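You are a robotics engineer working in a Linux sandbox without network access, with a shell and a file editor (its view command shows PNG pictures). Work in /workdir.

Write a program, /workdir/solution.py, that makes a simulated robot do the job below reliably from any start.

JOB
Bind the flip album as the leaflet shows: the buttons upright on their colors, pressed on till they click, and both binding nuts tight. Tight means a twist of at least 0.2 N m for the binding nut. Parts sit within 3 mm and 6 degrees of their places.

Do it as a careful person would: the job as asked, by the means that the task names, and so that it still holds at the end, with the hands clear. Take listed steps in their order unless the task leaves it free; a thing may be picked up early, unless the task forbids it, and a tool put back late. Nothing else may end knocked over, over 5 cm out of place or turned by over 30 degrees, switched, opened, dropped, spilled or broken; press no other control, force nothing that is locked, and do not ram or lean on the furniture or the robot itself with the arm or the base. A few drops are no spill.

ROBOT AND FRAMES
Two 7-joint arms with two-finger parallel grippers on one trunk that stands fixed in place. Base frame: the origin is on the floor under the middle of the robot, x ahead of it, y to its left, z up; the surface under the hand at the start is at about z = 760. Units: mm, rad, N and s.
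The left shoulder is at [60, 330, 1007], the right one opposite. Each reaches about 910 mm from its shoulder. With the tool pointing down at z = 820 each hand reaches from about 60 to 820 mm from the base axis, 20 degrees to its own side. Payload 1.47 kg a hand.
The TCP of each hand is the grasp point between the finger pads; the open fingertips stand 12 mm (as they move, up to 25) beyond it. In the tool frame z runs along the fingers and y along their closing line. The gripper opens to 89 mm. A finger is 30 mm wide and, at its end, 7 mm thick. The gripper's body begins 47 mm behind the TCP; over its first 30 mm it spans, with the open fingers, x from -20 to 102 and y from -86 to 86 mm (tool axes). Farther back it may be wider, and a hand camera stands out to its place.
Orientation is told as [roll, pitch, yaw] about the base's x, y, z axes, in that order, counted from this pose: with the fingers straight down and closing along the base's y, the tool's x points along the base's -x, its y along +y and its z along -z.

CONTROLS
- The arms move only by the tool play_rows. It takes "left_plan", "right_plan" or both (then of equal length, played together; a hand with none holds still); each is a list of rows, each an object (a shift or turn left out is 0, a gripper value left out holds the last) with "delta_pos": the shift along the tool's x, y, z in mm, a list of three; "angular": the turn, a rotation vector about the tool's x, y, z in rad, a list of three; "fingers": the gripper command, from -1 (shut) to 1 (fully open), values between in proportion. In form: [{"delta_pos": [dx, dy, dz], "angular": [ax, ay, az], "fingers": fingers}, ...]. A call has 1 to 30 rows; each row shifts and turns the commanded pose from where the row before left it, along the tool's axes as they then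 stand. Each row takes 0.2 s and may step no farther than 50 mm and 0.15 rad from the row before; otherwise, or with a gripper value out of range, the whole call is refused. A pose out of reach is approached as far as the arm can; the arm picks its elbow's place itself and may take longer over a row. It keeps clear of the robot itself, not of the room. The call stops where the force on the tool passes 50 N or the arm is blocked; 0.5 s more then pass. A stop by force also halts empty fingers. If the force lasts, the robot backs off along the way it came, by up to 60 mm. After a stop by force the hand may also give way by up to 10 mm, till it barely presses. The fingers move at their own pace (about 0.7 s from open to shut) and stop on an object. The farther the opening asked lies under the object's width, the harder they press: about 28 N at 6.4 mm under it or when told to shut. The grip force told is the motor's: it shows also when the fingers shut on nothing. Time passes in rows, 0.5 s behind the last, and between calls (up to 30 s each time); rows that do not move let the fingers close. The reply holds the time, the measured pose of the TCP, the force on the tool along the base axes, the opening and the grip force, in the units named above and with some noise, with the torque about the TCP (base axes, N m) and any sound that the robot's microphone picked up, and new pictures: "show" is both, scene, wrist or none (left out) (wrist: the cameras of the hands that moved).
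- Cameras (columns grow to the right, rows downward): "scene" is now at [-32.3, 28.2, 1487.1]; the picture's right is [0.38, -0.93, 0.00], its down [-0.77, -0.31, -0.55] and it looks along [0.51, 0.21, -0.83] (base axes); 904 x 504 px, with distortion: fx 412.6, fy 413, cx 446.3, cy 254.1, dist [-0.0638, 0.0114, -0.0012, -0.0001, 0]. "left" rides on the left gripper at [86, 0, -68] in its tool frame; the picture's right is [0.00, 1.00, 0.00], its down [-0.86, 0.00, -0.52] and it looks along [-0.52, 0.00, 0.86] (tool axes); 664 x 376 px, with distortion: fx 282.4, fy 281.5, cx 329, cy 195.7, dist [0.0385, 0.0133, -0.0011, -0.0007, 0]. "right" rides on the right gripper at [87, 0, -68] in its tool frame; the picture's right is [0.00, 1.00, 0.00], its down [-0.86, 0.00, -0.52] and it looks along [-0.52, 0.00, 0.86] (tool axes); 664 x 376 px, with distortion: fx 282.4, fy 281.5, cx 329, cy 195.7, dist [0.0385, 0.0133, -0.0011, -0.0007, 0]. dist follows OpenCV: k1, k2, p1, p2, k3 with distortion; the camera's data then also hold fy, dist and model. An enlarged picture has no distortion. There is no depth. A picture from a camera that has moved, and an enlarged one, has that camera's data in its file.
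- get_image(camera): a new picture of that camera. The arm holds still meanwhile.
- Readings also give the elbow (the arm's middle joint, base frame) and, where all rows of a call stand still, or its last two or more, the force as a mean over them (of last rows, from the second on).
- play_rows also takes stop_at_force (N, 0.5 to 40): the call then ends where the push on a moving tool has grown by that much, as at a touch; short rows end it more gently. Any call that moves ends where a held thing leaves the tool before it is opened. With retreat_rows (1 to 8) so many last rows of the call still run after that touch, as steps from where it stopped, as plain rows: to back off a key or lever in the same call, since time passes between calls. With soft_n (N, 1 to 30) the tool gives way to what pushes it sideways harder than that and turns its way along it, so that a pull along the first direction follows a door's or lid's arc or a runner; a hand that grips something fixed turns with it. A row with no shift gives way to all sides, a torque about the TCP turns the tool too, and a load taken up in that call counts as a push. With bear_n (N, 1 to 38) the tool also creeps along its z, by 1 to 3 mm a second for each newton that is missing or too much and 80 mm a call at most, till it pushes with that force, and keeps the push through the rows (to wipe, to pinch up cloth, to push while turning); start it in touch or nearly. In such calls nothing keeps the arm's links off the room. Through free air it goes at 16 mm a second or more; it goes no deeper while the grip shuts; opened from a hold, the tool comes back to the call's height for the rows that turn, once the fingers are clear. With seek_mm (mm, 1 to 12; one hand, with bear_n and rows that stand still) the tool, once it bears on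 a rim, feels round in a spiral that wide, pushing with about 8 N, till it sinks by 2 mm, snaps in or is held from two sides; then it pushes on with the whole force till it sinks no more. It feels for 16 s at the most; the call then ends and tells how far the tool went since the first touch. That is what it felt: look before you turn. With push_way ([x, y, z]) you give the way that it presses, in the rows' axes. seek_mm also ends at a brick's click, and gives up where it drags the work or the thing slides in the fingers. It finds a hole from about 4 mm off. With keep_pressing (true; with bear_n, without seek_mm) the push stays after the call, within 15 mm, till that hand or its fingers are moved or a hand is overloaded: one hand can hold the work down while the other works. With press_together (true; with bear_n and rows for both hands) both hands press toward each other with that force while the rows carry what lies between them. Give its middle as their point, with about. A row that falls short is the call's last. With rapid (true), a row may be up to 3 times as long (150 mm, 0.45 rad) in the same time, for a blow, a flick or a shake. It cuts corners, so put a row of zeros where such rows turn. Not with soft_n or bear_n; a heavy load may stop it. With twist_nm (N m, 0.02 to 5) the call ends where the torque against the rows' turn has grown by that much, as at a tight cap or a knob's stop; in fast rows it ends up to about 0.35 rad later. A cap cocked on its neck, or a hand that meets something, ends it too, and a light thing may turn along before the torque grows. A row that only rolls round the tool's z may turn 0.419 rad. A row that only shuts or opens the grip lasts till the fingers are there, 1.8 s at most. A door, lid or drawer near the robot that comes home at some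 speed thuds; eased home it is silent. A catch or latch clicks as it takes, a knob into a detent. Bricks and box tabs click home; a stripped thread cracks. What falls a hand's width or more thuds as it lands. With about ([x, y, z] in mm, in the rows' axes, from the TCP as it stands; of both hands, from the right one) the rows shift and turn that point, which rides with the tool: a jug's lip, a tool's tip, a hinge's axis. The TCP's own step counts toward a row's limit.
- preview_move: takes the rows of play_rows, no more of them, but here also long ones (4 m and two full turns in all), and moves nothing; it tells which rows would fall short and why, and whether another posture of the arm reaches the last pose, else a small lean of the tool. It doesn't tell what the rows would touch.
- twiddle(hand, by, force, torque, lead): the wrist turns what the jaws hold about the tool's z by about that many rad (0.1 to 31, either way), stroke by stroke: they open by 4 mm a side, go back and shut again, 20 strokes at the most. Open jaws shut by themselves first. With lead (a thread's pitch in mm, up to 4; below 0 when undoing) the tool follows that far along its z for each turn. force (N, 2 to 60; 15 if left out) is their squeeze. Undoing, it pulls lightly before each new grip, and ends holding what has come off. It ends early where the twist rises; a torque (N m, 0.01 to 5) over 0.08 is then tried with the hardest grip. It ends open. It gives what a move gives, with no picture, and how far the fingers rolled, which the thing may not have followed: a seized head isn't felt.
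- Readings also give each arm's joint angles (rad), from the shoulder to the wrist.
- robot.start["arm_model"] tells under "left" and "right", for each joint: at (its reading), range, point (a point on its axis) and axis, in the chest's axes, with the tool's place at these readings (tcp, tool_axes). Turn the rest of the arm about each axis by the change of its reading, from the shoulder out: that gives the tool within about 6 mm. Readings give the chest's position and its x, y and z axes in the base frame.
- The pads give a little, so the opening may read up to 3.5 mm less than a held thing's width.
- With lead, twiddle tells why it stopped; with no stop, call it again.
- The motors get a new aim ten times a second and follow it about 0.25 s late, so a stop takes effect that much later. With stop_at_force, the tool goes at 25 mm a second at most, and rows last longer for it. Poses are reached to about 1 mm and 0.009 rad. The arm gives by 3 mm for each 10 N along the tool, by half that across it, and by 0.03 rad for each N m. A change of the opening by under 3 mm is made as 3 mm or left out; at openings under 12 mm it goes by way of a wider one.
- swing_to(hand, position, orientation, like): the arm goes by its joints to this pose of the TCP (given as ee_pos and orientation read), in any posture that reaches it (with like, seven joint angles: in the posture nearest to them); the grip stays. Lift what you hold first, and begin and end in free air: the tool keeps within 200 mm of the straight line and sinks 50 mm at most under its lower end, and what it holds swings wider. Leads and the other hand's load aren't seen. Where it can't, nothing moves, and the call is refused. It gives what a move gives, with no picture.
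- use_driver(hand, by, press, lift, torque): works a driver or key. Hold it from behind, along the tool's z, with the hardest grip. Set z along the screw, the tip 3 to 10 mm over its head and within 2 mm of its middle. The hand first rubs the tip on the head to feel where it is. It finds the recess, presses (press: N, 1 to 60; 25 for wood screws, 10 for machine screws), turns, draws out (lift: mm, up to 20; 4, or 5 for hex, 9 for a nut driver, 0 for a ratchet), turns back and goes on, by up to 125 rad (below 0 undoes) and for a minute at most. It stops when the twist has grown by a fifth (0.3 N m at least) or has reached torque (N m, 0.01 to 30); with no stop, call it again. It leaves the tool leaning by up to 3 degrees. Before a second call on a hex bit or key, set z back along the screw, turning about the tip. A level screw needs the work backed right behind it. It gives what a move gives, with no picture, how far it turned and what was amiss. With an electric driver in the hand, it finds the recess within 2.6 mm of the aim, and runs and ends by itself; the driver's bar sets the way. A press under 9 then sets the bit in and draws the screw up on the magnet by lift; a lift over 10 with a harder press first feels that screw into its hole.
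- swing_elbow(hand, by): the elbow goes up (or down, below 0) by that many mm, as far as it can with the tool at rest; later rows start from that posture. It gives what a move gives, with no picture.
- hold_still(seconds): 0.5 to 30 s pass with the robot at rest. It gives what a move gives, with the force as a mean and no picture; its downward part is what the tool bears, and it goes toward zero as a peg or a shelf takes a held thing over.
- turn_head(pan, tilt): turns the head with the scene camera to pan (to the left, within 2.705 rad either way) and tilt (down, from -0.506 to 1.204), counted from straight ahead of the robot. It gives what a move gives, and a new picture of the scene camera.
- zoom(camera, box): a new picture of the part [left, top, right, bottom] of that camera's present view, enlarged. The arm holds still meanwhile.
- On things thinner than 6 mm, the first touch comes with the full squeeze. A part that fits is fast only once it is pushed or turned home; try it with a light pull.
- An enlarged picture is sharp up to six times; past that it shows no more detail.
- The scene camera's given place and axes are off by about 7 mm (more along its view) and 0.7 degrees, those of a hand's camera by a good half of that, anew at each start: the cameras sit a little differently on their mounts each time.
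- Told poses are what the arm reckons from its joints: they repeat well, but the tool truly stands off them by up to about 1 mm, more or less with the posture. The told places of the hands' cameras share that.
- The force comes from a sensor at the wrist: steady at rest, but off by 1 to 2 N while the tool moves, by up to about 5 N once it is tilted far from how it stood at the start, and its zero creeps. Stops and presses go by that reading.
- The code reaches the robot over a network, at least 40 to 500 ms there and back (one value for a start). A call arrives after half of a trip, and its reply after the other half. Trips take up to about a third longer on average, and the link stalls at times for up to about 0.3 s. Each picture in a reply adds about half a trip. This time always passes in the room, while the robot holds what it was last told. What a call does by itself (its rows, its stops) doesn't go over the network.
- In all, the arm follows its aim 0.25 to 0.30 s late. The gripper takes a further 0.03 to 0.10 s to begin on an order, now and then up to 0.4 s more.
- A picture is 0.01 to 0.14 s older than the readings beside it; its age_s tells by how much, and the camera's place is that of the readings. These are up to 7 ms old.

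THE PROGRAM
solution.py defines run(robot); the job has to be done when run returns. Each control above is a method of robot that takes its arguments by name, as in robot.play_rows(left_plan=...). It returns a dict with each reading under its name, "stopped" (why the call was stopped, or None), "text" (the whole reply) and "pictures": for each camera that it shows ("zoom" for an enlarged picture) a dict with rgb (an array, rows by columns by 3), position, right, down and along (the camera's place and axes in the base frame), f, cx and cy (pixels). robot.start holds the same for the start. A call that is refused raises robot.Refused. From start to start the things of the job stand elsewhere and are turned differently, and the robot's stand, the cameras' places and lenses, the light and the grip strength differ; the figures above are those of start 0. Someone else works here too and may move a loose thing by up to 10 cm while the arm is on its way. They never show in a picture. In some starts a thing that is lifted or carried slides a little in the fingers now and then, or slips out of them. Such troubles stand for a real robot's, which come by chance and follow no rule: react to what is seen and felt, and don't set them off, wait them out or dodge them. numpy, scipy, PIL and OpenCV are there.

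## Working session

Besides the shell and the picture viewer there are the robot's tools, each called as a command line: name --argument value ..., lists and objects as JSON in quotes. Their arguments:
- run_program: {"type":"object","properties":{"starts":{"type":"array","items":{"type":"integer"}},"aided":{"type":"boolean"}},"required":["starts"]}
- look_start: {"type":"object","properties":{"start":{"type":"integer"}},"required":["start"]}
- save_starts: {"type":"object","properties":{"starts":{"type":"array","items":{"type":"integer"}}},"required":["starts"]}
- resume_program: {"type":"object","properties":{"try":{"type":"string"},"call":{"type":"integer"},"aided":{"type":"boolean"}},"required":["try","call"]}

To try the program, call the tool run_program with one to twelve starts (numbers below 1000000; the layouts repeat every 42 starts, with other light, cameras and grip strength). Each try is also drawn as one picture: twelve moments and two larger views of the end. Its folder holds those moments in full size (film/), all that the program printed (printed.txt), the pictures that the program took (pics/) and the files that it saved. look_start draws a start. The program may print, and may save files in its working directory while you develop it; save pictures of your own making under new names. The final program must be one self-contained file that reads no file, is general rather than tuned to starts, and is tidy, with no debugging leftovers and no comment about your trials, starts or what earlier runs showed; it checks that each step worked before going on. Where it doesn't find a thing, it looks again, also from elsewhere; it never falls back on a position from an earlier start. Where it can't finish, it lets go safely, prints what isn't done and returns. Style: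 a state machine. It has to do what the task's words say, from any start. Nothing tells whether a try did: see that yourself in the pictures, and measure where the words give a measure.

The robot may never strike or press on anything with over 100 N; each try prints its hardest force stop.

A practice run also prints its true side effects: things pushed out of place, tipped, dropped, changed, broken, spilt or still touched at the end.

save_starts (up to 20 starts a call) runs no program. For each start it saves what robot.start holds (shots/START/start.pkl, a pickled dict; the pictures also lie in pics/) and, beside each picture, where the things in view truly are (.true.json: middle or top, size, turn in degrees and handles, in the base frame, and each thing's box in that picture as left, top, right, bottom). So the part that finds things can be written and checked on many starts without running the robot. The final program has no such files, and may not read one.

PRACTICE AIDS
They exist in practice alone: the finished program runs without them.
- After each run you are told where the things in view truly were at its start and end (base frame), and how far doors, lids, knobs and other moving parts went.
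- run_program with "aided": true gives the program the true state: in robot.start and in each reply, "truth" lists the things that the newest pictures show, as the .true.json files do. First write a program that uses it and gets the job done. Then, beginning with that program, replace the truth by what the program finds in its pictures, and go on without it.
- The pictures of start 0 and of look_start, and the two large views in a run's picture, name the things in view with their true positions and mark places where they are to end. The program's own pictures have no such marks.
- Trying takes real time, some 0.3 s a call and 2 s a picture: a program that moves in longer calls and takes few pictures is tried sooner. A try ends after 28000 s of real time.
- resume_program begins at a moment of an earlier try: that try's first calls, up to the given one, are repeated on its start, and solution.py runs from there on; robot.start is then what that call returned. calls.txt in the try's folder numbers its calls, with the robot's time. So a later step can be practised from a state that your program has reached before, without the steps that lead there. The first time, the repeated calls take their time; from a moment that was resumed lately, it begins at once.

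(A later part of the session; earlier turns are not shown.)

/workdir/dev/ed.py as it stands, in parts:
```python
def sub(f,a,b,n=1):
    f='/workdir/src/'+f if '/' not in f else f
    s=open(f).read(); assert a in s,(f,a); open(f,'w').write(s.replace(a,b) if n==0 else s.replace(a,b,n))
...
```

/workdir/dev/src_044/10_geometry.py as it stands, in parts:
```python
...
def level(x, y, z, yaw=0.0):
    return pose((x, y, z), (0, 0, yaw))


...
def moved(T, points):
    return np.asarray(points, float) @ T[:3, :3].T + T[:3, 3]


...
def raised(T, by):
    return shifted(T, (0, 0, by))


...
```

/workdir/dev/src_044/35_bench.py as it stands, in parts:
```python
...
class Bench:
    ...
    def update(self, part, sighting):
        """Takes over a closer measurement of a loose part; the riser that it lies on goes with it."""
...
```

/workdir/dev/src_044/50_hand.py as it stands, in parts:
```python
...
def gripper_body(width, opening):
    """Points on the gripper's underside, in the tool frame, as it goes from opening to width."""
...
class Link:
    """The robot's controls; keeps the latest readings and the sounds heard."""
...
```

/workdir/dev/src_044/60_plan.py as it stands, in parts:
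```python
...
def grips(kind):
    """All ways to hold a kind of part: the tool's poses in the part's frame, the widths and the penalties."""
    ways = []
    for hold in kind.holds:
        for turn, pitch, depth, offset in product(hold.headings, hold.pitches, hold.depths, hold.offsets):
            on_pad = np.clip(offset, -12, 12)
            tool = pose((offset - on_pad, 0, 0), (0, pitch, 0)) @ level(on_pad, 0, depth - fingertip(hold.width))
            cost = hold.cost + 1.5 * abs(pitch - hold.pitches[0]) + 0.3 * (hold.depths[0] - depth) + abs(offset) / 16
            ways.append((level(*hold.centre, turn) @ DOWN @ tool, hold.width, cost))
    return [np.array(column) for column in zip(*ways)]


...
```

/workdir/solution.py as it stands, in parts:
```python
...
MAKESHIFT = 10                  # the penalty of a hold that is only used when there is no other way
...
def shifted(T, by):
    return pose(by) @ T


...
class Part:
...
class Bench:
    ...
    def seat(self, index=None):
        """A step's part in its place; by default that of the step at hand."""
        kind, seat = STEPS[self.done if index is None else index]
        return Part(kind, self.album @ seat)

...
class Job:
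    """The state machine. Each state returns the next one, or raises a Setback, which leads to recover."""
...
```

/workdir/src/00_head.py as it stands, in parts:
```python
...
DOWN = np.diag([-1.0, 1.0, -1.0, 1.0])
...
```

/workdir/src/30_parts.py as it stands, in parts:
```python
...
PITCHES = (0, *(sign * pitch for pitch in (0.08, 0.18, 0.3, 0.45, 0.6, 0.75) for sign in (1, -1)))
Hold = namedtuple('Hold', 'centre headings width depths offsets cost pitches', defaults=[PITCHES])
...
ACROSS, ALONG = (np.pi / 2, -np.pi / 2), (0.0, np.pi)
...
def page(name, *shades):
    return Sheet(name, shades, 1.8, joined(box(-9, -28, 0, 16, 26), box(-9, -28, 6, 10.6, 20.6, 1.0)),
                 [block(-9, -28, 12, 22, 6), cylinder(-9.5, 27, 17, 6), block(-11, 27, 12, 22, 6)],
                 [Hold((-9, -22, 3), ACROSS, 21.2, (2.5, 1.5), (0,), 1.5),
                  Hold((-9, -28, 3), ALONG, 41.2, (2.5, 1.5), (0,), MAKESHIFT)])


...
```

```bash
cd /workdir; PYTHONPATH=dev python - <<'EOF'
from ed import *
sub('30_parts.py','''                 [Hold((-9, -22, 3), ACROSS, 21.2, (2.5, 1.5), (0,), 1.5),
                  Hold((-9, -28, 3), ALONG, 41.2, (2.5, 1.5), (0,), MAKESHIFT)])''','''                 [Hold((-9, -22, 3), ACROSS, 21.2, (2.5, 1.5), (0,), 1.5, PITCHES[:5]),
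                  Hold((-9, -28, 3), ALONG, 41.2, (2.5, 1.5), (0, -8, 8, -16, 16), MAKESHIFT, PITCHES[:5])])''')
EOF
cd dev; export OMP_NUM_THREADS=1; F="044_start45/noway291 044_start54/noway461 044_start58/noway478 044_start60/noway590"; (python nw.py 0 $F > /tmp/a0 & python nw.py 1 $F > /tmp/a1; wait); cat /tmp/a0 /tmp/a1
cat > exp_resume.py <<'EOF'

# ---- experiment: take up a job in the middle, with the part lost over the album
_init, _reg = Bench.__init__, Job.register
def init_(self, board):
    _init(self, board); self.done = RESUME_DONE
def register_(self):
    nxt = _reg(self); b = self.bench
    if not any(p.kind is b.seat().kind for p in b.loose): self.last_seen = Part(b.seat().kind, shifted(b.seat().pose, RESUME_LOST))
    return nxt
_check = Job.check
def check_(self):
    nxt = _check(self)
    return self.finish if self.bench.done > RESUME_DONE + RESUME_MORE else nxt
Bench.__init__, Job.register, Job.check = init_, register_, check_
RESUME_MORE = 0
EOF
cat > res.sh <<'EOF'
#!/bin/bash
cd /workdir; ./build.sh; cat dev/exp_resume.py >> solution.py; echo "RESUME_DONE, RESUME_LOST = $1, ($2, $3, 30)" >> solution.py
EOF
chmod +x res.sh; ./res.sh 7 -50 60; grep -n "SEARCH" ../runs/044_start{58,60,45,54}/log.txt | awk -F: '{a[$1]=a[$1] $3} END{for(k in a) print k, substr(a[k],1,300)}'
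```

```text
044_start45/noway291 purple page [-43. -39.  21.] t42
     bind l[w21 gap 6 tip[ -9.  -22.    0.5] roll -0.7 tooltilt 42>0 part 0 h -31.5 [-0.  1. 38.] 0s]
044_start58/noway478 orange page [-59.  88.  19.] t42
     bind l[w41 gap 12 tip[ -1.6 -28.   -0.9] roll -2.4 tooltilt 31>10 part 0 h -23.7 [-1.  1. 46.] 0s]
044_start54/noway461 purple page [-44.  27.  24.] t41
     bind l[w21 gap 6 tip[ -9.  -22.    0.5] roll -1.1 tooltilt 41>0 part 0 h -31.5 [ 0. -1. 38.] 0s]
044_start60/noway590 orange page [-55.  66.  19.] t41
     bind l[w41 gap 12 tip[ -9.4 -28.    0.5] roll 0.6 tooltilt 31>10 part 0 h -23.7 [-0.  2. 46.] 0s]
../runs/044_start54/log.txt    54.9 SEARCH step 0 (after call 27)  304.8 SEARCH step 3 (after call 129)  423.9 SEARCH step 5 (after call 189)  461.2 SEARCH step 5 (after call 196)  490.7 SEARCH step 5 (after call 200)  529.2 SEARCH step 5 (after call 206)  558.5 SEARCH step 5 (after call 210)  597.4 SEARCH step 5 (after call 2
../runs/044_start45/log.txt   253.3 SEARCH step 5 (after call 148)  291.2 SEARCH step 5 (after call 155)  320.0 SEARCH step 5 (after call 159)  357.6 SEARCH step 5 (after call 165)  385.2 SEARCH step 5 (after call 169)  422.3 SEARCH step 5 (after call 175)  448.8 SEARCH step 5 (after call 179)  487.2 SEARCH step 5 (after call 
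../runs/044_start60/log.txt    56.4 SEARCH step 0 (after call 27)  380.0 SEARCH step 4 (after call 165)  553.1 SEARCH step 7 (after call 256)  590.8 SEARCH step 7 (after call 263)  619.6 SEARCH step 7 (after call 267)  659.1 SEARCH step 7 (after call 273)  688.5 SEARCH step 7 (after call 277)  728.0 SEARCH step 7 (after call 2
../runs/044_start58/log.txt   155.4 SEARCH step 2 (after call 90)  443.7 SEARCH step 7 (after call 235)  478.6 SEARCH step 7 (after call 242)  505.3 SEARCH step 7 (after call 246)  545.5 SEARCH step 7 (after call 252)  576.0 SEARCH step 7 (after call 256)  615.2 SEARCH step 7 (after call 262)  644.9 SEARCH step 7 (after call 2
```

resume_program --try "044_start58" --call 235 --aided true

```text
start 58: the program ran to its end; ended at 451 s after 5 calls; force stops 0; side effects: none; picture: runs/045_start58/film.png
truly, at the start (base frame, mm): spacer strip middle [437.0, -240.0, 778.0], turned -90.0 degrees; green album page middle [473.0, 245.0, 779.0], turned -90.0 degrees; spacer strip middle [481.0, -240.0, 778.0], turned -90.0 degrees; cream album page middle [577.0, 400.0, 779.0], turned -90.0 degrees; spacer strip middle [525.0, -240.0, 778.0], turned -90.0 degrees; purple album page middle [473.0, -85.0, 779.0], turned -90.0 degrees; spacer strip middle [569.0, -240.0, 778.0], turned -90.0 degrees; orange album page middle [473.0, 400.0, 779.0], turned -90.0 degrees; spacer strip middle [613.0, -240.0, 778.0], turned -90.0 degrees; album front cover middle [577.0, 245.0, 778.0], turned -90.0 degrees; washer middle [445.0, 110.0, 776.0], turned -90.0 degrees; washer middle [445.0, 50.0, 776.0], turned -90.0 degrees; pumpkin button middle [403.0, -129.0, 769.0], turned 63.0 degrees; ghost button middle [553.0, -87.0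, 771.0], turned 131.0 degrees; cat button middle [647.0, -62.0, 769.0], turned 38.0 degrees; bat button middle [403.0, -57.0, 769.0], turned 10.0 degrees
truly, at the end (base frame, mm): spacer strip middle [437.0, -240.0, 778.0], turned -90.0 degrees; green album page middle [524.0, 80.0, 791.0], turned -90.0 degrees; spacer strip middle [544.0, 80.0, 800.0], turned -90.0 degrees; cream album page middle [524.0, 80.0, 799.0], turned -90.0 degrees; spacer strip middle [544.0, 81.0, 784.0], turned -90.0 degrees; purple album page middle [524.0, 81.0, 807.0], turned -90.0 degrees; spacer strip middle [544.0, 80.0, 792.0], turned -90.0 degrees; orange album page middle [464.0, 166.0, 788.0], turned -83.0 degrees; spacer strip middle [544.0, 80.0, 808.0], turned -90.0 degrees; album front cover middle [577.0, 245.0, 778.0], turned -90.0 degrees; washer middle [445.0, 110.0, 776.0], turned -90.0 degrees; washer middle [445.0, 50.0, 776.0], turned -90.0 degrees; pumpkin button middle [403.0, -128.0, 769.0], turned 63.0 degrees; ghost button middle [553.0, -87.0, 771.0], turned 131.0 degrees; cat button middle [647.0, -62.0, 769.0], turned 38.0 degrees; bat button middle [403.0, -57.0, 769.0], turned 10.0 degrees
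ate()
  File "solution.py", line 2214, in g
    try: nxt = f()
               ~^^
  File "solution.py", line 1607, in survey
    views, board = self.head_views()
                   ~~~~~~~~~~~~~~~^^
  File "solution.py", line 2074, in head_views
    views = [View(self.link.zoom('scene', wide.camera, moved(board, lattice([-150, 160], [y - 150, y + 150], [0]))))
                  ~~~~~~~~~~~~~~^^^^^^^^^^^^^^^^^^^^^^^^^^^^^^^^^^^^^^^^^^^^^^^^^^^^^^^^^^^^^^^^^^^^^^^^^^^^^^^^^^^
  File "solution.py", line 1142, in zoom
    lens = self.lenses[camera]
           ~~~~~~~~~~~^^^^^^^^
KeyError: 'scene'
```

resume_program --try "044_start60" --call 256 --aided true

```text
start 60: the program ran to its end; ended at 560 s after 5 calls; force stops 0; side effects: none; picture: runs/046_start60/film.png
truly, at the start (base frame, mm): spacer strip middle [437.0, -190.0, 778.0], turned -90.0 degrees; green album page middle [473.0, 295.0, 779.0], turned -90.0 degrees; spacer strip middle [481.0, -190.0, 778.0], turned -90.0 degrees; cream album page middle [577.0, 450.0, 779.0], turned -90.0 degrees; spacer strip middle [525.0, -190.0, 778.0], turned -90.0 degrees; purple album page middle [473.0, -35.0, 779.0], turned -90.0 degrees; spacer strip middle [569.0, -190.0, 778.0], turned -90.0 degrees; orange album page middle [473.0, 450.0, 779.0], turned -90.0 degrees; spacer strip middle [613.0, -190.0, 778.0], turned -90.0 degrees; album front cover middle [577.0, 295.0, 778.0], turned -90.0 degrees; washer middle [445.0, 160.0, 776.0], turned -90.0 degrees; washer middle [445.0, 100.0, 776.0], turned -90.0 degrees; pumpkin button middle [586.0, 138.0, 771.0], turned -104.0 degrees; ghost button middle [653.0, -111.0, 765.0], turned 61.0 degrees; cat button middle [630.0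, -65.0, 771.0], turned -51.0 degrees; bat button middle [647.0, 256.0, 769.0], turned 45.0 degrees
truly, at the end (base frame, mm): spacer strip middle [437.0, -190.0, 778.0], turned -90.0 degrees; green album page middle [525.0, 130.0, 791.0], turned -90.0 degrees; spacer strip middle [546.0, 131.0, 800.0], turned -90.0 degrees; cream album page middle [525.0, 131.0, 799.0], turned -90.0 degrees; spacer strip middle [546.0, 130.0, 784.0], turned -90.0 degrees; purple album page middle [526.0, 131.0, 807.0], turned -90.0 degrees; spacer strip middle [546.0, 131.0, 792.0], turned -90.0 degrees; orange album page middle [468.0, 196.0, 788.0], turned -85.0 degrees; spacer strip middle [546.0, 131.0, 808.0], turned -90.0 degrees; album front cover middle [577.0, 295.0, 778.0], turned -90.0 degrees; washer middle [444.0, 160.0, 776.0], turned -90.0 degrees; washer middle [445.0, 100.0, 776.0], turned -90.0 degrees; pumpkin button middle [586.0, 138.0, 771.0], turned -104.0 degrees; ghost button middle [653.0, -111.0, 765.0], turned 61.0 degrees; cat button middle [630.0, -65.0, 771.0], turned -51.0 degrees; bat button middle [647.0, 256.0, 769.0], turned 45.0 degrees
ate()
  File "solution.py", line 2214, in g
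    try: nxt = f()
               ~^^
  File "solution.py", line 1607, in survey
    views, board = self.head_views()
                   ~~~~~~~~~~~~~~~^^
  File "solution.py", line 2074, in head_views
    views = [View(self.link.zoom('scene', wide.camera, moved(board, lattice([-150, 160], [y - 150, y + 150], [0]))))
                  ~~~~~~~~~~~~~~^^^^^^^^^^^^^^^^^^^^^^^^^^^^^^^^^^^^^^^^^^^^^^^^^^^^^^^^^^^^^^^^^^^^^^^^^^^^^^^^^^^
  File "solution.py", line 1142, in zoom
    lens = self.lenses[camera]
           ~~~~~~~~~~~^^^^^^^^
KeyError: 'scene'
```

```bash
cd /workdir; PYTHONPATH=dev python - <<'EOF'
from ed import *
sub('60_plan.py','''            cost = hold.cost + 1.5 * abs(pitch - hold.pitches[0]) + 0.3 * (hold.depths[0] - depth) + abs(offset) / 16
            ways.append((level(*hold.centre, turn) @ DOWN @ tool, hold.width, cost))
''','''            tool = level(*hold.centre, turn) @ DOWN @ tool
            if hold.centre[2] > 0:  # on a sheet's relief the fingertips stay over the sheet
                tool = raised(tool, max(0, 0.5 - moved(tool, gripper_body(hold.width, hold.width))[:, 2].min()))
            cost = hold.cost + 1.5 * abs(pitch - hold.pitches[0]) + 0.3 * (hold.depths[0] - depth) + abs(offset) / 16
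            ways.append((tool, hold.width, cost))
''')
EOF
cd dev; export OMP_NUM_THREADS=1; F="044_start45/noway291 044_start54/noway461 044_start58/noway478 044_start60/noway590"; (python nw.py 0 $F > /tmp/a0 & python nw.py 1 $F > /tmp/a1; wait); cat /tmp/a0 /tmp/a1
cat >> exp_resume.py <<'EOF'
_link = Link.__init__
def link_(self, robot):
    _link(self, robot) if 'pictures' in robot.start else (robot.start.update(pictures={}), _link(self, robot))
    for c in ('scene', 'left', 'right'): self.lenses[c] = robot.get_image(camera=c)['pictures'][c]
Link.__init__ = link_
EOF
./res.sh 7 -50 60
```

```text
044_start45/noway291 purple page [-43. -39.  21.] t42
     bind l[w21 gap 12 tip[ -9.  -21.6   3.3] roll -0.5 tooltilt 43>10 part 0 h -31.5 [-0.  1. 38.] 0s]
044_start58/noway478 orange page [-59.  88.  19.] t42
     bind l[w41 gap 12 tip[ -1.2 -28.    1.7] roll -2.3 tooltilt 37>5 part 0 h -23.7 [-1.  1. 46.] 0s]
044_start54/noway461 purple page [-44.  27.  24.] t41
     bind l[w21 gap 6 tip[ -9.  -22.    0.5] roll -1.1 tooltilt 41>0 part 0 h -31.5 [ 0. -1. 38.] 0s]
044_start60/noway590 orange page [-55.  66.  19.] t41
     bind l[w41 gap 12 tip[ -9.4 -28.    3.3] roll 0.7 tooltilt 31>10 part 0 h -23.7 [-0.  2. 46.] 0s]
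```

resume_program --try "044_start58" --call 235 --aided true

```text
start 58: the program ran to its end; ended at 585 s after 68 calls; force stops 0; side effects: none; picture: runs/047_start58/film.png
truly, at the start (base frame, mm): spacer strip middle [437.0, -240.0, 778.0], turned -90.0 degrees; green album page middle [473.0, 245.0, 779.0], turned -90.0 degrees; spacer strip middle [481.0, -240.0, 778.0], turned -90.0 degrees; cream album page middle [577.0, 400.0, 779.0], turned -90.0 degrees; spacer strip middle [525.0, -240.0, 778.0], turned -90.0 degrees; purple album page middle [473.0, -85.0, 779.0], turned -90.0 degrees; spacer strip middle [569.0, -240.0, 778.0], turned -90.0 degrees; orange album page middle [473.0, 400.0, 779.0], turned -90.0 degrees; spacer strip middle [613.0, -240.0, 778.0], turned -90.0 degrees; album front cover middle [577.0, 245.0, 778.0], turned -90.0 degrees; washer middle [445.0, 110.0, 776.0], turned -90.0 degrees; washer middle [445.0, 50.0, 776.0], turned -90.0 degrees; pumpkin button middle [403.0, -129.0, 769.0], turned 63.0 degrees; ghost button middle [553.0, -87.0, 771.0], turned 131.0 degrees; cat button middle [647.0, -62.0, 769.0], turned 38.0 degrees; bat button middle [403.0, -57.0, 769.0], turned 10.0 degrees
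truly, at the end (base frame, mm): spacer strip middle [437.0, -240.0, 778.0], turned -90.0 degrees; green album page middle [525.0, 81.0, 791.0], turned -90.0 degrees; cream album page middle [525.0, 81.0, 799.0], turned -90.0 degrees; purple album page middle [525.0, 81.0, 806.0], turned -90.0 degrees; orange album page middle [525.0, 81.0, 814.0], turned -90.0 degrees; spacer strip middle [546.0, 80.0, 807.0], turned -90.0 degrees; album front cover middle [577.0, 245.0, 778.0], turned -90.0 degrees; washer middle [427.0, 102.0, 768.0], turned -46.0 degrees; washer middle [445.0, 50.0, 776.0], turned -90.0 degrees; pumpkin button middle [403.0, -128.0, 769.0], turned 63.0 degrees; ghost button middle [553.0, -87.0, 771.0], turned 131.0 degrees; cat button middle [647.0, -62.0, 769.0], turned 38.0 degrees; bat button middle [403.0, -57.0, 769.0], turned 10.0 degrees; binding nut middle [653.0, 186.0, 769.0], turned -177.0 degrees; binding nut middle [621.0, -109.0, 775.0], turned -143.0 degrees; crumpled paper scrap middle [480.0, 789.0, 775.0], turned -90.0 degrees
The album is bound.
```

```bash
cd /workdir; ls; wc -l src/*; cat build.sh; cat dev/res.sh; cat dev/exp_resume.py
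```

```text
build.sh
dev
pics
runs
shots
solution.py
src
start0
    74 src/00_head.py
    66 src/10_geometry.py
    93 src/15_outline.py
   182 src/20_view.py
   247 src/30_parts.py
   104 src/35_bench.py
   298 src/40_survey.py
   336 src/50_hand.py
   173 src/60_plan.py
   548 src/70_job.py
  2121 total
#!/bin/bash
cd /workdir
cat src/[0-9]*.py > solution.py
[ "$1" = final ] || cat dev/wrap.py >> solution.py
python -c "import ast;ast.parse(open('solution.py').read())"
#!/bin/bash
cd /workdir; ./build.sh; cat dev/exp_resume.py >> solution.py; echo "RESUME_DONE, RESUME_LOST = $1, ($2, $3, 30)" >> solution.py

# ---- experiment: take up a job in the middle, with the part lost over the album
_init, _reg = Bench.__init__, Job.register
def init_(self, board):
    _init(self, board); self.done = RESUME_DONE
def register_(self):
    nxt = _reg(self); b = self.bench
    if not any(p.kind is b.seat().kind for p in b.loose): self.last_seen = Part(b.seat().kind, shifted(b.seat().pose, RESUME_LOST))
    return nxt
_check = Job.check
def check_(self):
    nxt = _check(self)
    return self.finish if self.bench.done > RESUME_DONE + RESUME_MORE else nxt
Bench.__init__, Job.register, Job.check = init_, register_, check_
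RESUME_MORE = 0
_link = Link.__init__
def link_(self, robot):
    _link(self, robot) if 'pictures' in robot.start else (robot.start.update(pictures={}), _link(self, robot))
    for c in ('scene', 'left', 'right'): self.lenses[c] = robot.get_image(camera=c)['pictures'][c]
Link.__init__ = link_
```

```bash
cd /workdir; cat src/00_head.py src/10_geometry.py src/15_outline.py src/20_view.py
```

```text
"""Binds the flip album as its leaflet shows.

The head camera finds the board and the parts on and round it. Each part is then measured with a hand
camera, picked up, measured again in the fingers, and put in its place under force control; a look at
the album confirms each step. A part that lies badly or out of the placing hand's reach is first set
down on a free spot of the board. Units: mm, rad, N and N m; poses are 4 x 4 matrices in the base frame.
"""
from collections import Counter, namedtuple
from contextlib import suppress
from functools import lru_cache
from itertools import combinations, islice, product

import cv2
import numpy as np
from scipy.ndimage import maximum_filter1d
from scipy.spatial import cKDTree
from scipy.spatial.transform import Rotation

# The workplace
TABLE_Z = 760.0
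BOARD_HALF = (114.4, 405.0)
BOARD_DEPTH = 6.0
BOARD_Z = TABLE_Z + BOARD_DEPTH
RISER_Z = BOARD_Z + 9           # pages, spacers and washers are laid out on risers
RAIL_Y = 30.0                   # those of the spacers are two rails, this far to either side
CLUTTER_Z = TABLE_Z + 11        # the top of the flat things that lie on the table
WALL_X = BOARD_HALF[0] + 40     # this far behind the board's middle things stand that lean away from it
WALL_SLOPE, WALL_GAPS = 0.3, 40.0  # and between them there are gaps that deep

# The album, whose frame lies in the middle of the back cover's top face, with x toward the posts
ALBUM_Z = BOARD_Z + 14.8
POST_X, POST_Y, POST_HEIGHT = 20.0, 40.0, 53.1
PEG_X, PEG_HEIGHT, FIELD_RADIUS = -13.0, 4.4, 12.42
THREAD_PITCH, THREAD_LENGTH, NUT_TEETH = 1.0, 8.8, 24
NUT_ENTRY = 2.6                 # how far a nut slides over its post before the thread begins
NUT_RUN = 18.0                  # how far a nut is run down at a time
NUT_TWIST, LEAST_TWIST = 0.28, 0.23  # the twist that a nut is given, and the least that counts as tight

# The robot
SHOULDER = np.array([60.0, 330.0, 1007.0])
WRIST_LENGTH, SHOULDER_OFFSET, ARM_LENGTH = 247.0, 76.0, 630.0
MAX_ROLL = 2.7                  # of the last joint, either way
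LOW_ELBOW = -0.7                # the second joint's angle under which reaching out would wind the shoulder round
POSTURE = (0.0, -0.7, -0.45, 2.18, -0.3, 1.5)  # of the first six joints at rest
GIVE = 0.5                      # of the arm along the tool, in mm for each N
FULL_OPENING, LOOKING_OPENING, TIP_OPENING = 89.0, 70.0, 10.0
CAMERA_PLACE, CAMERA_TILT = (86.5, 0, -67.5), 0.544
UP = np.array([0.0, 0.0, 1.0])
DOWN = np.diag([-1.0, 1.0, -1.0, 1.0])
PARK = np.array([330.0, 540.0, 1060.0])

# Handling
SQUEEZE, RELEASE = 7.0, 4.0     # the opening asked under a part's width to hold it, and over it to let go
CLEARANCE = 10.0                # over everything on the way
LOWEST_TRAVEL = BOARD_Z + 26
MOST_TOOL_TILT, MOST_LEAN = 0.8, 1.25  # as it picks a part up, and as it sets one down
MOST_DROP, RIGHTING_DROP = 3.0, 20.0   # how far over the ground it lets go of a part, and of an overturned one
MOST_SKEW = 0.04                # of a button that counts as upright
TOUCH, PUSH, PRESS = 3.0, 8.0, 28.0
MAKESHIFT = 10                  # the penalty of a hold that is only used when there is no other way
MAX_SETBACKS, MAX_RELAYS = 14, 10      # in one step of the leaflet

# Pictures
FAINTEST_EDGE, FAIR_EDGE, CLEAR_EDGE = 0.8, 3.0, 5.0


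class Setback(Exception):
    """Something went otherwise than planned."""


class OutOfSight(Setback):
    """No hand camera can be brought to a place."""


# ---------------------------------------------------------------- poses (4 x 4, mm and rad)

def pose(place=(0, 0, 0), turn=(0, 0, 0)):
    """The pose with that origin, turned by that rotation vector."""
    T = np.eye(4)
    T[:3, :3] = cv2.Rodrigues(np.array(turn, float))[0]
    T[:3, 3] = place
    return T


def level(x, y, z, yaw=0.0):
    return pose((x, y, z), (0, 0, yaw))


def shifted(T, by):
    return pose(by) @ T


def turned(T, pivot, turn):
    return pose(pivot, turn) @ shifted(T, -pivot)


def moved(T, points):
    return np.asarray(points, float) @ T[:3, :3].T + T[:3, 3]


def turn_of(T):
    return Rotation.from_matrix(T[:3, :3]).as_rotvec()


def yaw_of(T):
    """The turn about the vertical that is left once the lean of a z-up pose is taken out."""
    return np.arctan2(T[1, 0] - T[0, 1], T[0, 0] + T[1, 1])


def lean_of(T):
    """The level rotation vector that tips the vertical onto the pose's z."""
    return turn_of(T @ pose(turn=(0, 0, -yaw_of(T))))


def tilt_of(T):
    return np.arccos(np.clip(T[2, 2], -1, 1))


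def wrapped(angle):
    return (angle + np.pi) % (2 * np.pi) - np.pi


def apart(A, B):
    """The level distance between two poses."""
    return np.hypot(*(A[:2, 3] - B[:2, 3]))


def levelled(T, z=None):
    return level(T[0, 3], T[1, 3], T[2, 3] if z is None else z, yaw_of(T))


def raised(T, by):
    return shifted(T, (0, 0, by))


def ring(radius, count):
    """Level vectors of that length, evenly all round."""
    return [radius * np.array([np.cos(a), np.sin(a), 0]) for a in np.arange(count) * 2 * np.pi / count]


# ---------------------------------------------------------------- outlines (points, tangents) and solids

def joined(*outlines):
    return tuple(np.vstack(group) for group in zip(*outlines))


def line(a, b, pitch=2.0):
    a, b = np.array(a, float), np.array(b, float)
    length = np.linalg.norm(b - a)
    n = max(1, round(length / pitch))
    return a + (np.arange(n)[:, None] + 0.5) / n * (b - a), np.tile((b - a) / length, (n, 1))


def polygon(corners, pitch=0.55):
    points = np.array([(*map(float, corner.split(',')), 0) for corner in corners.split()])
    return joined(*(line(a, b, pitch) for a, b in zip(points, np.roll(points, 1, 0))))


def arc(x, y, z, radius, middle=0.0, half=np.pi, pitch=1.0):
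    n = max(6, round(2 * half * radius / pitch))
    a = middle + half * (2 * (np.arange(n) + 0.5) / n - 1)
    return (np.c_[x + radius * np.cos(a), y + radius * np.sin(a), np.full(n, z)],
            np.c_[-np.sin(a), np.cos(a), np.zeros(n)])


def box(x, y, z, half_x, half_y, corner=3.0, pitch=2.0, eye=None, depth=0.0):
    """A level rectangle; with eye and depth, the silhouette of the block under it."""
    sides = []
    for s in (-1, 1):
        zx, zy = (z - depth * (eye is not None and s * (eye[k] - (x, y)[k]) > (half_x, half_y)[k]) for k in (0, 1))
        sides += [line((x + s * half_x, y - half_y + corner, zx), (x + s * half_x, y + half_y - corner, zx), pitch),
                  line((x - half_x + corner, y + s * half_y, zy), (x + half_x - corner, y + s * half_y, zy), pitch)]
    return joined(*sides)


def facing(eye, x, y, radius):
    """The middle and the half width (angles) of the side of an upright cylinder that shows from eye."""
    away = np.hypot(eye[0] - x, eye[1] - y)
    return np.arctan2(eye[1] - y, eye[0] - x), np.arccos(min(0.99, radius / max(away, 1e-6)))


def flanks(eye, x, y, top, bottom, radius):
    """The two lines that bound an upright cylinder as seen from eye."""
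    toward, half = facing(eye, x, y, radius)
    spots = [(x + radius * np.cos(toward + s * half), y + radius * np.sin(toward + s * half)) for s in (-1, 1)]
    return joined(*(line((*spot, top), (*spot, bottom), 1.0) for spot in spots))


def drum(eye, radius, top, bottom):
    """The silhouette of a cylinder about the z axis."""
    toward, half = facing(eye, 0, 0, radius)
    rims = [arc(0, 0, z, radius, toward + np.pi, np.pi - half) if shown else arc(0, 0, z, radius, toward, half)
            for z, shown in ((top, eye[2] > top), (bottom, eye[2] < bottom))]
    return joined(*rims, flanks(eye, 0, 0, top, bottom, radius))


def knurl(z, radius, middle=0.0, half=np.pi):
    """A toothed rim about the z axis."""
    a = np.arange(2 * NUT_TEETH + 1) * np.pi / NUT_TEETH
    corners = radius * (1 - 0.045 * (np.arange(len(a)) % 2))[:, None] * np.c_[np.cos(a), np.sin(a), 0 * a] + (0, 0, z)
    sides, shown = np.diff(corners, axis=0), np.abs(wrapped(a[1:] - middle)) <= half
    return (corners[:-1] + sides / 2)[shown], (sides / np.linalg.norm(sides, axis=1, keepdims=True))[shown]


def unhidden(outline, eye, drums, ways=(1,)):
    """What shows of an outline from eye past these cylinders (radius, top, bottom) about the z axis.
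    With ways (1, -1), what stands in front of them is left out as well: their silhouette remains."""
    points, tangents = outline
    rays = (eye - points) / np.linalg.norm(eye - points, axis=1, keepdims=True)
    x, y, z = (points + np.outer(ways, np.r_[0.6, span(1.3, 26, 1.5)]).reshape(-1, 1, 1) * rays).T
    hidden = np.any([(np.hypot(x, y) < radius) & (z < top) & (z > bottom) for radius, top, bottom in drums], axis=(0, 2))
    return points[~hidden], tangents[~hidden]


def span(low, high, pitch):
    return np.linspace(low, high, int(np.ceil(abs(high - low) / pitch)) + 1)


def lattice(xs, ys, zs):
    return np.stack(np.meshgrid(xs, ys, zs), -1).reshape(-1, 3)


def block(x, y, half_x, half_y, top, bottom=None):
    """Points that fill a block."""
    return lattice(span(x - half_x, x + half_x, 0.9), span(y - half_y, y + half_y, 0.9),
                   span(top, top if bottom is None else bottom, 3.0))


def cylinder(x, y, radius, top, bottom=None):
    points = block(x, y, radius, radius, top, bottom)
    return points[np.hypot(points[:, 0] - x, points[:, 1] - y) <= radius + 0.2]


# ---------------------------------------------------------------- pictures and edge fitting

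def told_camera(picture):
    u, _, v = np.linalg.svd(np.array([picture['right'], picture['down'], picture['along']]).T)
    T = pose(picture['position'])
    T[:3, :3] = u @ v
    return T


class View:
    """A picture, free of distortion, and the pose of the camera that took it."""

    def __init__(self, picture, camera=None):
        self.camera = told_camera(picture) if camera is None else camera
        self.f = picture['f']
        self.centre = np.array([picture['cx'], picture['cy']])
        self.rgb = np.ascontiguousarray(picture['rgb'])
        if picture.get('dist') is not None:
            lens = np.array([[self.f, 0, picture['cx']], [0, self.f, picture['cy']], [0, 0, 1]])
            actual = lens.copy()
            actual[1, 1] = picture.get('fy', self.f)
            self.rgb = cv2.undistort(self.rgb, actual, np.array(picture['dist'], float), None, lens)
        self.size = np.array(self.rgb.shape[1::-1])
        self.tone = toned(self.rgb, 1.0)
        self.hidden = np.zeros(self.rgb.shape[:2], np.uint8)

    def project(self, points):
        d = (np.asarray(points, float) - self.camera[:3, 3]) @ self.camera[:3, :3]
        return d[..., :2] / np.maximum(d[..., 2:], 1.0) * self.f + self.centre

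    def shows(self, uv, border=3):
        inside = np.all((uv >= border) & (uv < self.size - 1 - border), axis=-1)
        u, v = np.moveaxis(np.clip(uv, 0, self.size - 1).astype(int), -1, 0)
        return inside & (self.hidden[v, u] == 0)

    def hide(self, points):
        hull = cv2.convexHull(np.clip(self.project(points), -1e4, 1e4).astype(np.int32))
        cv2.fillConvexPoly(self.hidden, hull, 1)

    def slid(self, T, z):
        """The pose that looks the same as T but lies at height z."""
        ray = T[:3, 3] - self.camera[:3, 3]
        return shifted(T, ray * (z - T[2, 3]) / ray[2])

    def mm_per_pixel(self, point):
        return (point - self.camera[:3, 3]) @ self.camera[:3, 2] / self.f

    def flattened(self, T, half, step):
        """The plane z = 0 of T as seen from above (rows along x, columns along y), and where it shows."""
        xs, ys = (np.arange(-round(h / step), round(h / step) + 1) * step for h in half)
        uv = self.project(moved(T, np.stack(np.broadcast_arrays(xs[:, None], ys[None], 0.0), -1)))
        shrink = step / self.mm_per_pixel(T[:3, 3])
        source = cv2.GaussianBlur(self.rgb, (0, 0), 0.35 * shrink) if shrink > 1.5 else self.rgb
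        flat = cv2.remap(source, uv.astype(np.float32), None, cv2.INTER_LINEAR, borderMode=cv2.BORDER_REPLICATE)
        return flat, self.shows(uv)

    def edges(self, points, tangents, reach):
        """For each model point: the image normal, the offset along it to the best edge, whether the
        point is in sight, and how clear that edge is (0 to 1)."""
        uv = self.project(points)
        along = self.project(points + 0.01 * tangents) - uv
        along /= np.linalg.norm(along, axis=1, keepdims=True) + 1e-12
        normal = along[:, ::-1] * (1, -1)
        steps = np.arange(-reach - 1.5, reach + 1.6, 0.5)
        line = uv[:, None] + steps[None, :, None] * normal[:, None]
        profile = np.mean([cv2.remap(self.tone, (line + k * along[:, None]).astype(np.float32), None,
                                     cv2.INTER_LINEAR, borderMode=cv2.BORDER_REPLICATE)
                           for k in (-3, -1.5, 0, 1.5, 3)], axis=0)
        slope = np.linalg.norm(profile[:, 2:] - profile[:, :-2], axis=2)
        steps, middle = steps[2:-2], slope[:, 1:-1]
        peak = (middle >= slope[:, :-2]) & (middle >= slope[:, 2:]) & (middle > FAINTEST_EDGE)
        merit = peak * np.sqrt(middle) * np.exp(-(steps / reach) ** 2)
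        i, j = np.arange(len(uv)), merit.argmax(1)
        a, b, c = slope[i, j], slope[i, j + 1], slope[i, j + 2]
        offset = steps[j] + np.clip(0.25 * (a - c) / np.minimum(a - 2 * b + c, -1e-6), -0.5, 0.5)
        shown = self.shows(uv)
        return normal, offset, shown, (shown & (merit[i, j] > 0)) * b * b / (b * b + FAIR_EDGE ** 2)


def toned(rgb, blur):
    """Brightness on a scale on which edges in shadow count nearly as much as lit ones."""
    return cv2.GaussianBlur(16 * np.sqrt(rgb.astype(np.float32) + 4), (0, 0), blur)


def refine(views, outline, T, spread, reaches):
    """Fits the pose T of an outline to the edges in the views.

    outline(view, eye) gives points and tangents in the thing's frame; spread tells how far T may be off
    (three shifts, three turns); reaches are the search widths in mm. Returns the pose and the share of
    the outline that lies on edges.
    """
    spread = np.array(spread, float)
    nudges = np.eye(6) * (0.05, 0.05, 0.05, 0.001, 0.001, 0.001)
    x = np.zeros(6)
    for reach in (*reaches, reaches[-1]):
        now, columns = T @ pose(x[:3], x[3:]), []
        for view in views:
            points, tangents = outline(view, moved(np.linalg.inv(now), view.camera[:3, 3]))
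            pixels = max(2.0, reach / view.mm_per_pixel(now[:3, 3]))
            normal, *found = view.edges(moved(now, points), tangents @ now[:3, :3].T, pixels)
            uv = view.project(moved(now, points))
            slopes = [((view.project(moved(T @ pose(*np.split(x + n, 2)), points)) - uv) * normal).sum(1) / n.max()
                      for n in nudges]
            columns.append((np.array(slopes).T, *found))
        J, gap, shown, clear = map(np.concatenate, zip(*columns))
        if clear.sum() < 8:
            return T, 0.0
        step, scale = np.zeros(6), max(0.5, pixels / 4)
        for _ in range(6):
            weight = clear / (scale ** 2 + (gap - J @ step) ** 2)
            step = np.linalg.solve(J.T @ (J * weight[:, None]) + np.diag(spread ** -2),
                                   J.T @ (gap * weight) - x / spread ** 2)
        x += step
    on_edge = np.abs(gap - J @ step) < max(1.0, 0.15 / views[0].mm_per_pixel(T[:3, 3]))
    return T @ pose(x[:3], x[3:]), clear[on_edge].sum() / shown.sum()


def edge_field(flat, shown):
    """Edge directions (as the cosine and sine of the doubled angle), at about equal weight for all edges."""
    tone = toned(flat, 0.7)
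    dx, dy = (cv2.Sobel(tone, cv2.CV_32F, *order, scale=1 / 8) for order in ((0, 1), (1, 0)))
    weight = cv2.erode(shown.astype(np.uint8), np.ones((5, 5))) / ((dx * dx + dy * dy).sum(2) + CLEAR_EDGE ** 2)
    return [cv2.GaussianBlur((c.sum(2) * weight).astype(np.float32), (0, 0), 0.7)
            for c in (dx * dx - dy * dy, 2 * dx * dy)]


def match(field, step, outline, yaws, eye):
    """How well an outline, as it looks from eye, fits at each cell of an edge field, and at which yaw best."""
    best, best_yaw = np.full(field[0].shape, -1, np.float32), np.zeros(field[0].shape, np.float32)
    for yaw in yaws:
        spun = level(0, 0, 0, yaw)
        points, tangents = (a @ spun[:3, :3].T for a in outline(eye @ spun[:3, :3]))
        flat, ahead = ((eye + (p - eye) * eye[2] / (eye[2] - p[:, 2:]))[:, :2]
                       for p in (points, points + 0.01 * tangents))
        angle = 2 * np.arctan2(*(ahead - flat).T[::-1]) + np.pi
        cells = np.round(flat / step).astype(int)
        half = np.abs(cells).max(0)
        score = 0
        for channel, weights in zip(field, (np.cos(angle), np.sin(angle))):
            kernel = np.zeros(2 * half + 1, np.float32)
            np.add.at(kernel, tuple((cells + half).T), weights / len(points))
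            score = score + cv2.filter2D(channel, -1, kernel, borderType=cv2.BORDER_CONSTANT)
        best_yaw[score > best] = yaw
        best = np.maximum(best, score)
    return best, best_yaw


def peaks(score, step, gap, count):
    """The highest places of a map, at least gap mm apart, as (score, x, y, cell) counted from its middle."""
    score, found = score.copy(), []
    for _ in range(count):
        cell = np.unravel_index(score.argmax(), score.shape)
        found.append((float(score[cell]), *((np.array(cell) - np.array(score.shape) // 2) * step), cell))
        cv2.circle(score, (int(cell[1]), int(cell[0])), int(gap / step), -9.0, -1)
    return found


def candidates(view, outline, guesses, within, yaws, step, count):
    """Searches round each guessed pose, in its plane, for so many matches. Returns their poses, best first."""
    finds = []
    for guess in guesses:
        eye = moved(np.linalg.inv(guess), view.camera[:3, 3])
        extent = np.max([np.abs(moved(level(0, 0, 0, yaw), outline(eye)[0])) for yaw in yaws], axis=(0, 1))
        field = edge_field(*view.flattened(guess, extent[:2] + extent[2] + within + 2, step))
        score, yaw = match(field, step, outline, yaws, eye)
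        near = tuple(slice(n // 2 - int(within / step), n // 2 + int(within / step) + 1) for n in score.shape)
        finds += [(value, guess @ level(x, y, 0, yaw[near][cell]))
                  for value, x, y, cell in peaks(score[near], step, 4 * step, count)]
    return [T for _, T in sorted(finds, key=lambda find: -find[0])]


def polished(view, outline, T, spread, step):
    """Fits a match that was found on a grid of that step. Returns pose and score."""
    return refine([view], lambda _, eye: outline(eye), T, spread, step * np.array([2.0, 1.4, 0.9, 0.7]))


def locate(view, outline, guesses, within, yaws, spread, step=0.6, tries=3):
    """The best fit (pose and score) round the guessed poses."""
    finds = candidates(view, outline, guesses, within, yaws, step, max(2, tries // len(guesses)))
    return max((polished(view, outline, T, spread, step) for T in finds[:tries]), key=lambda fit: fit[1])
```

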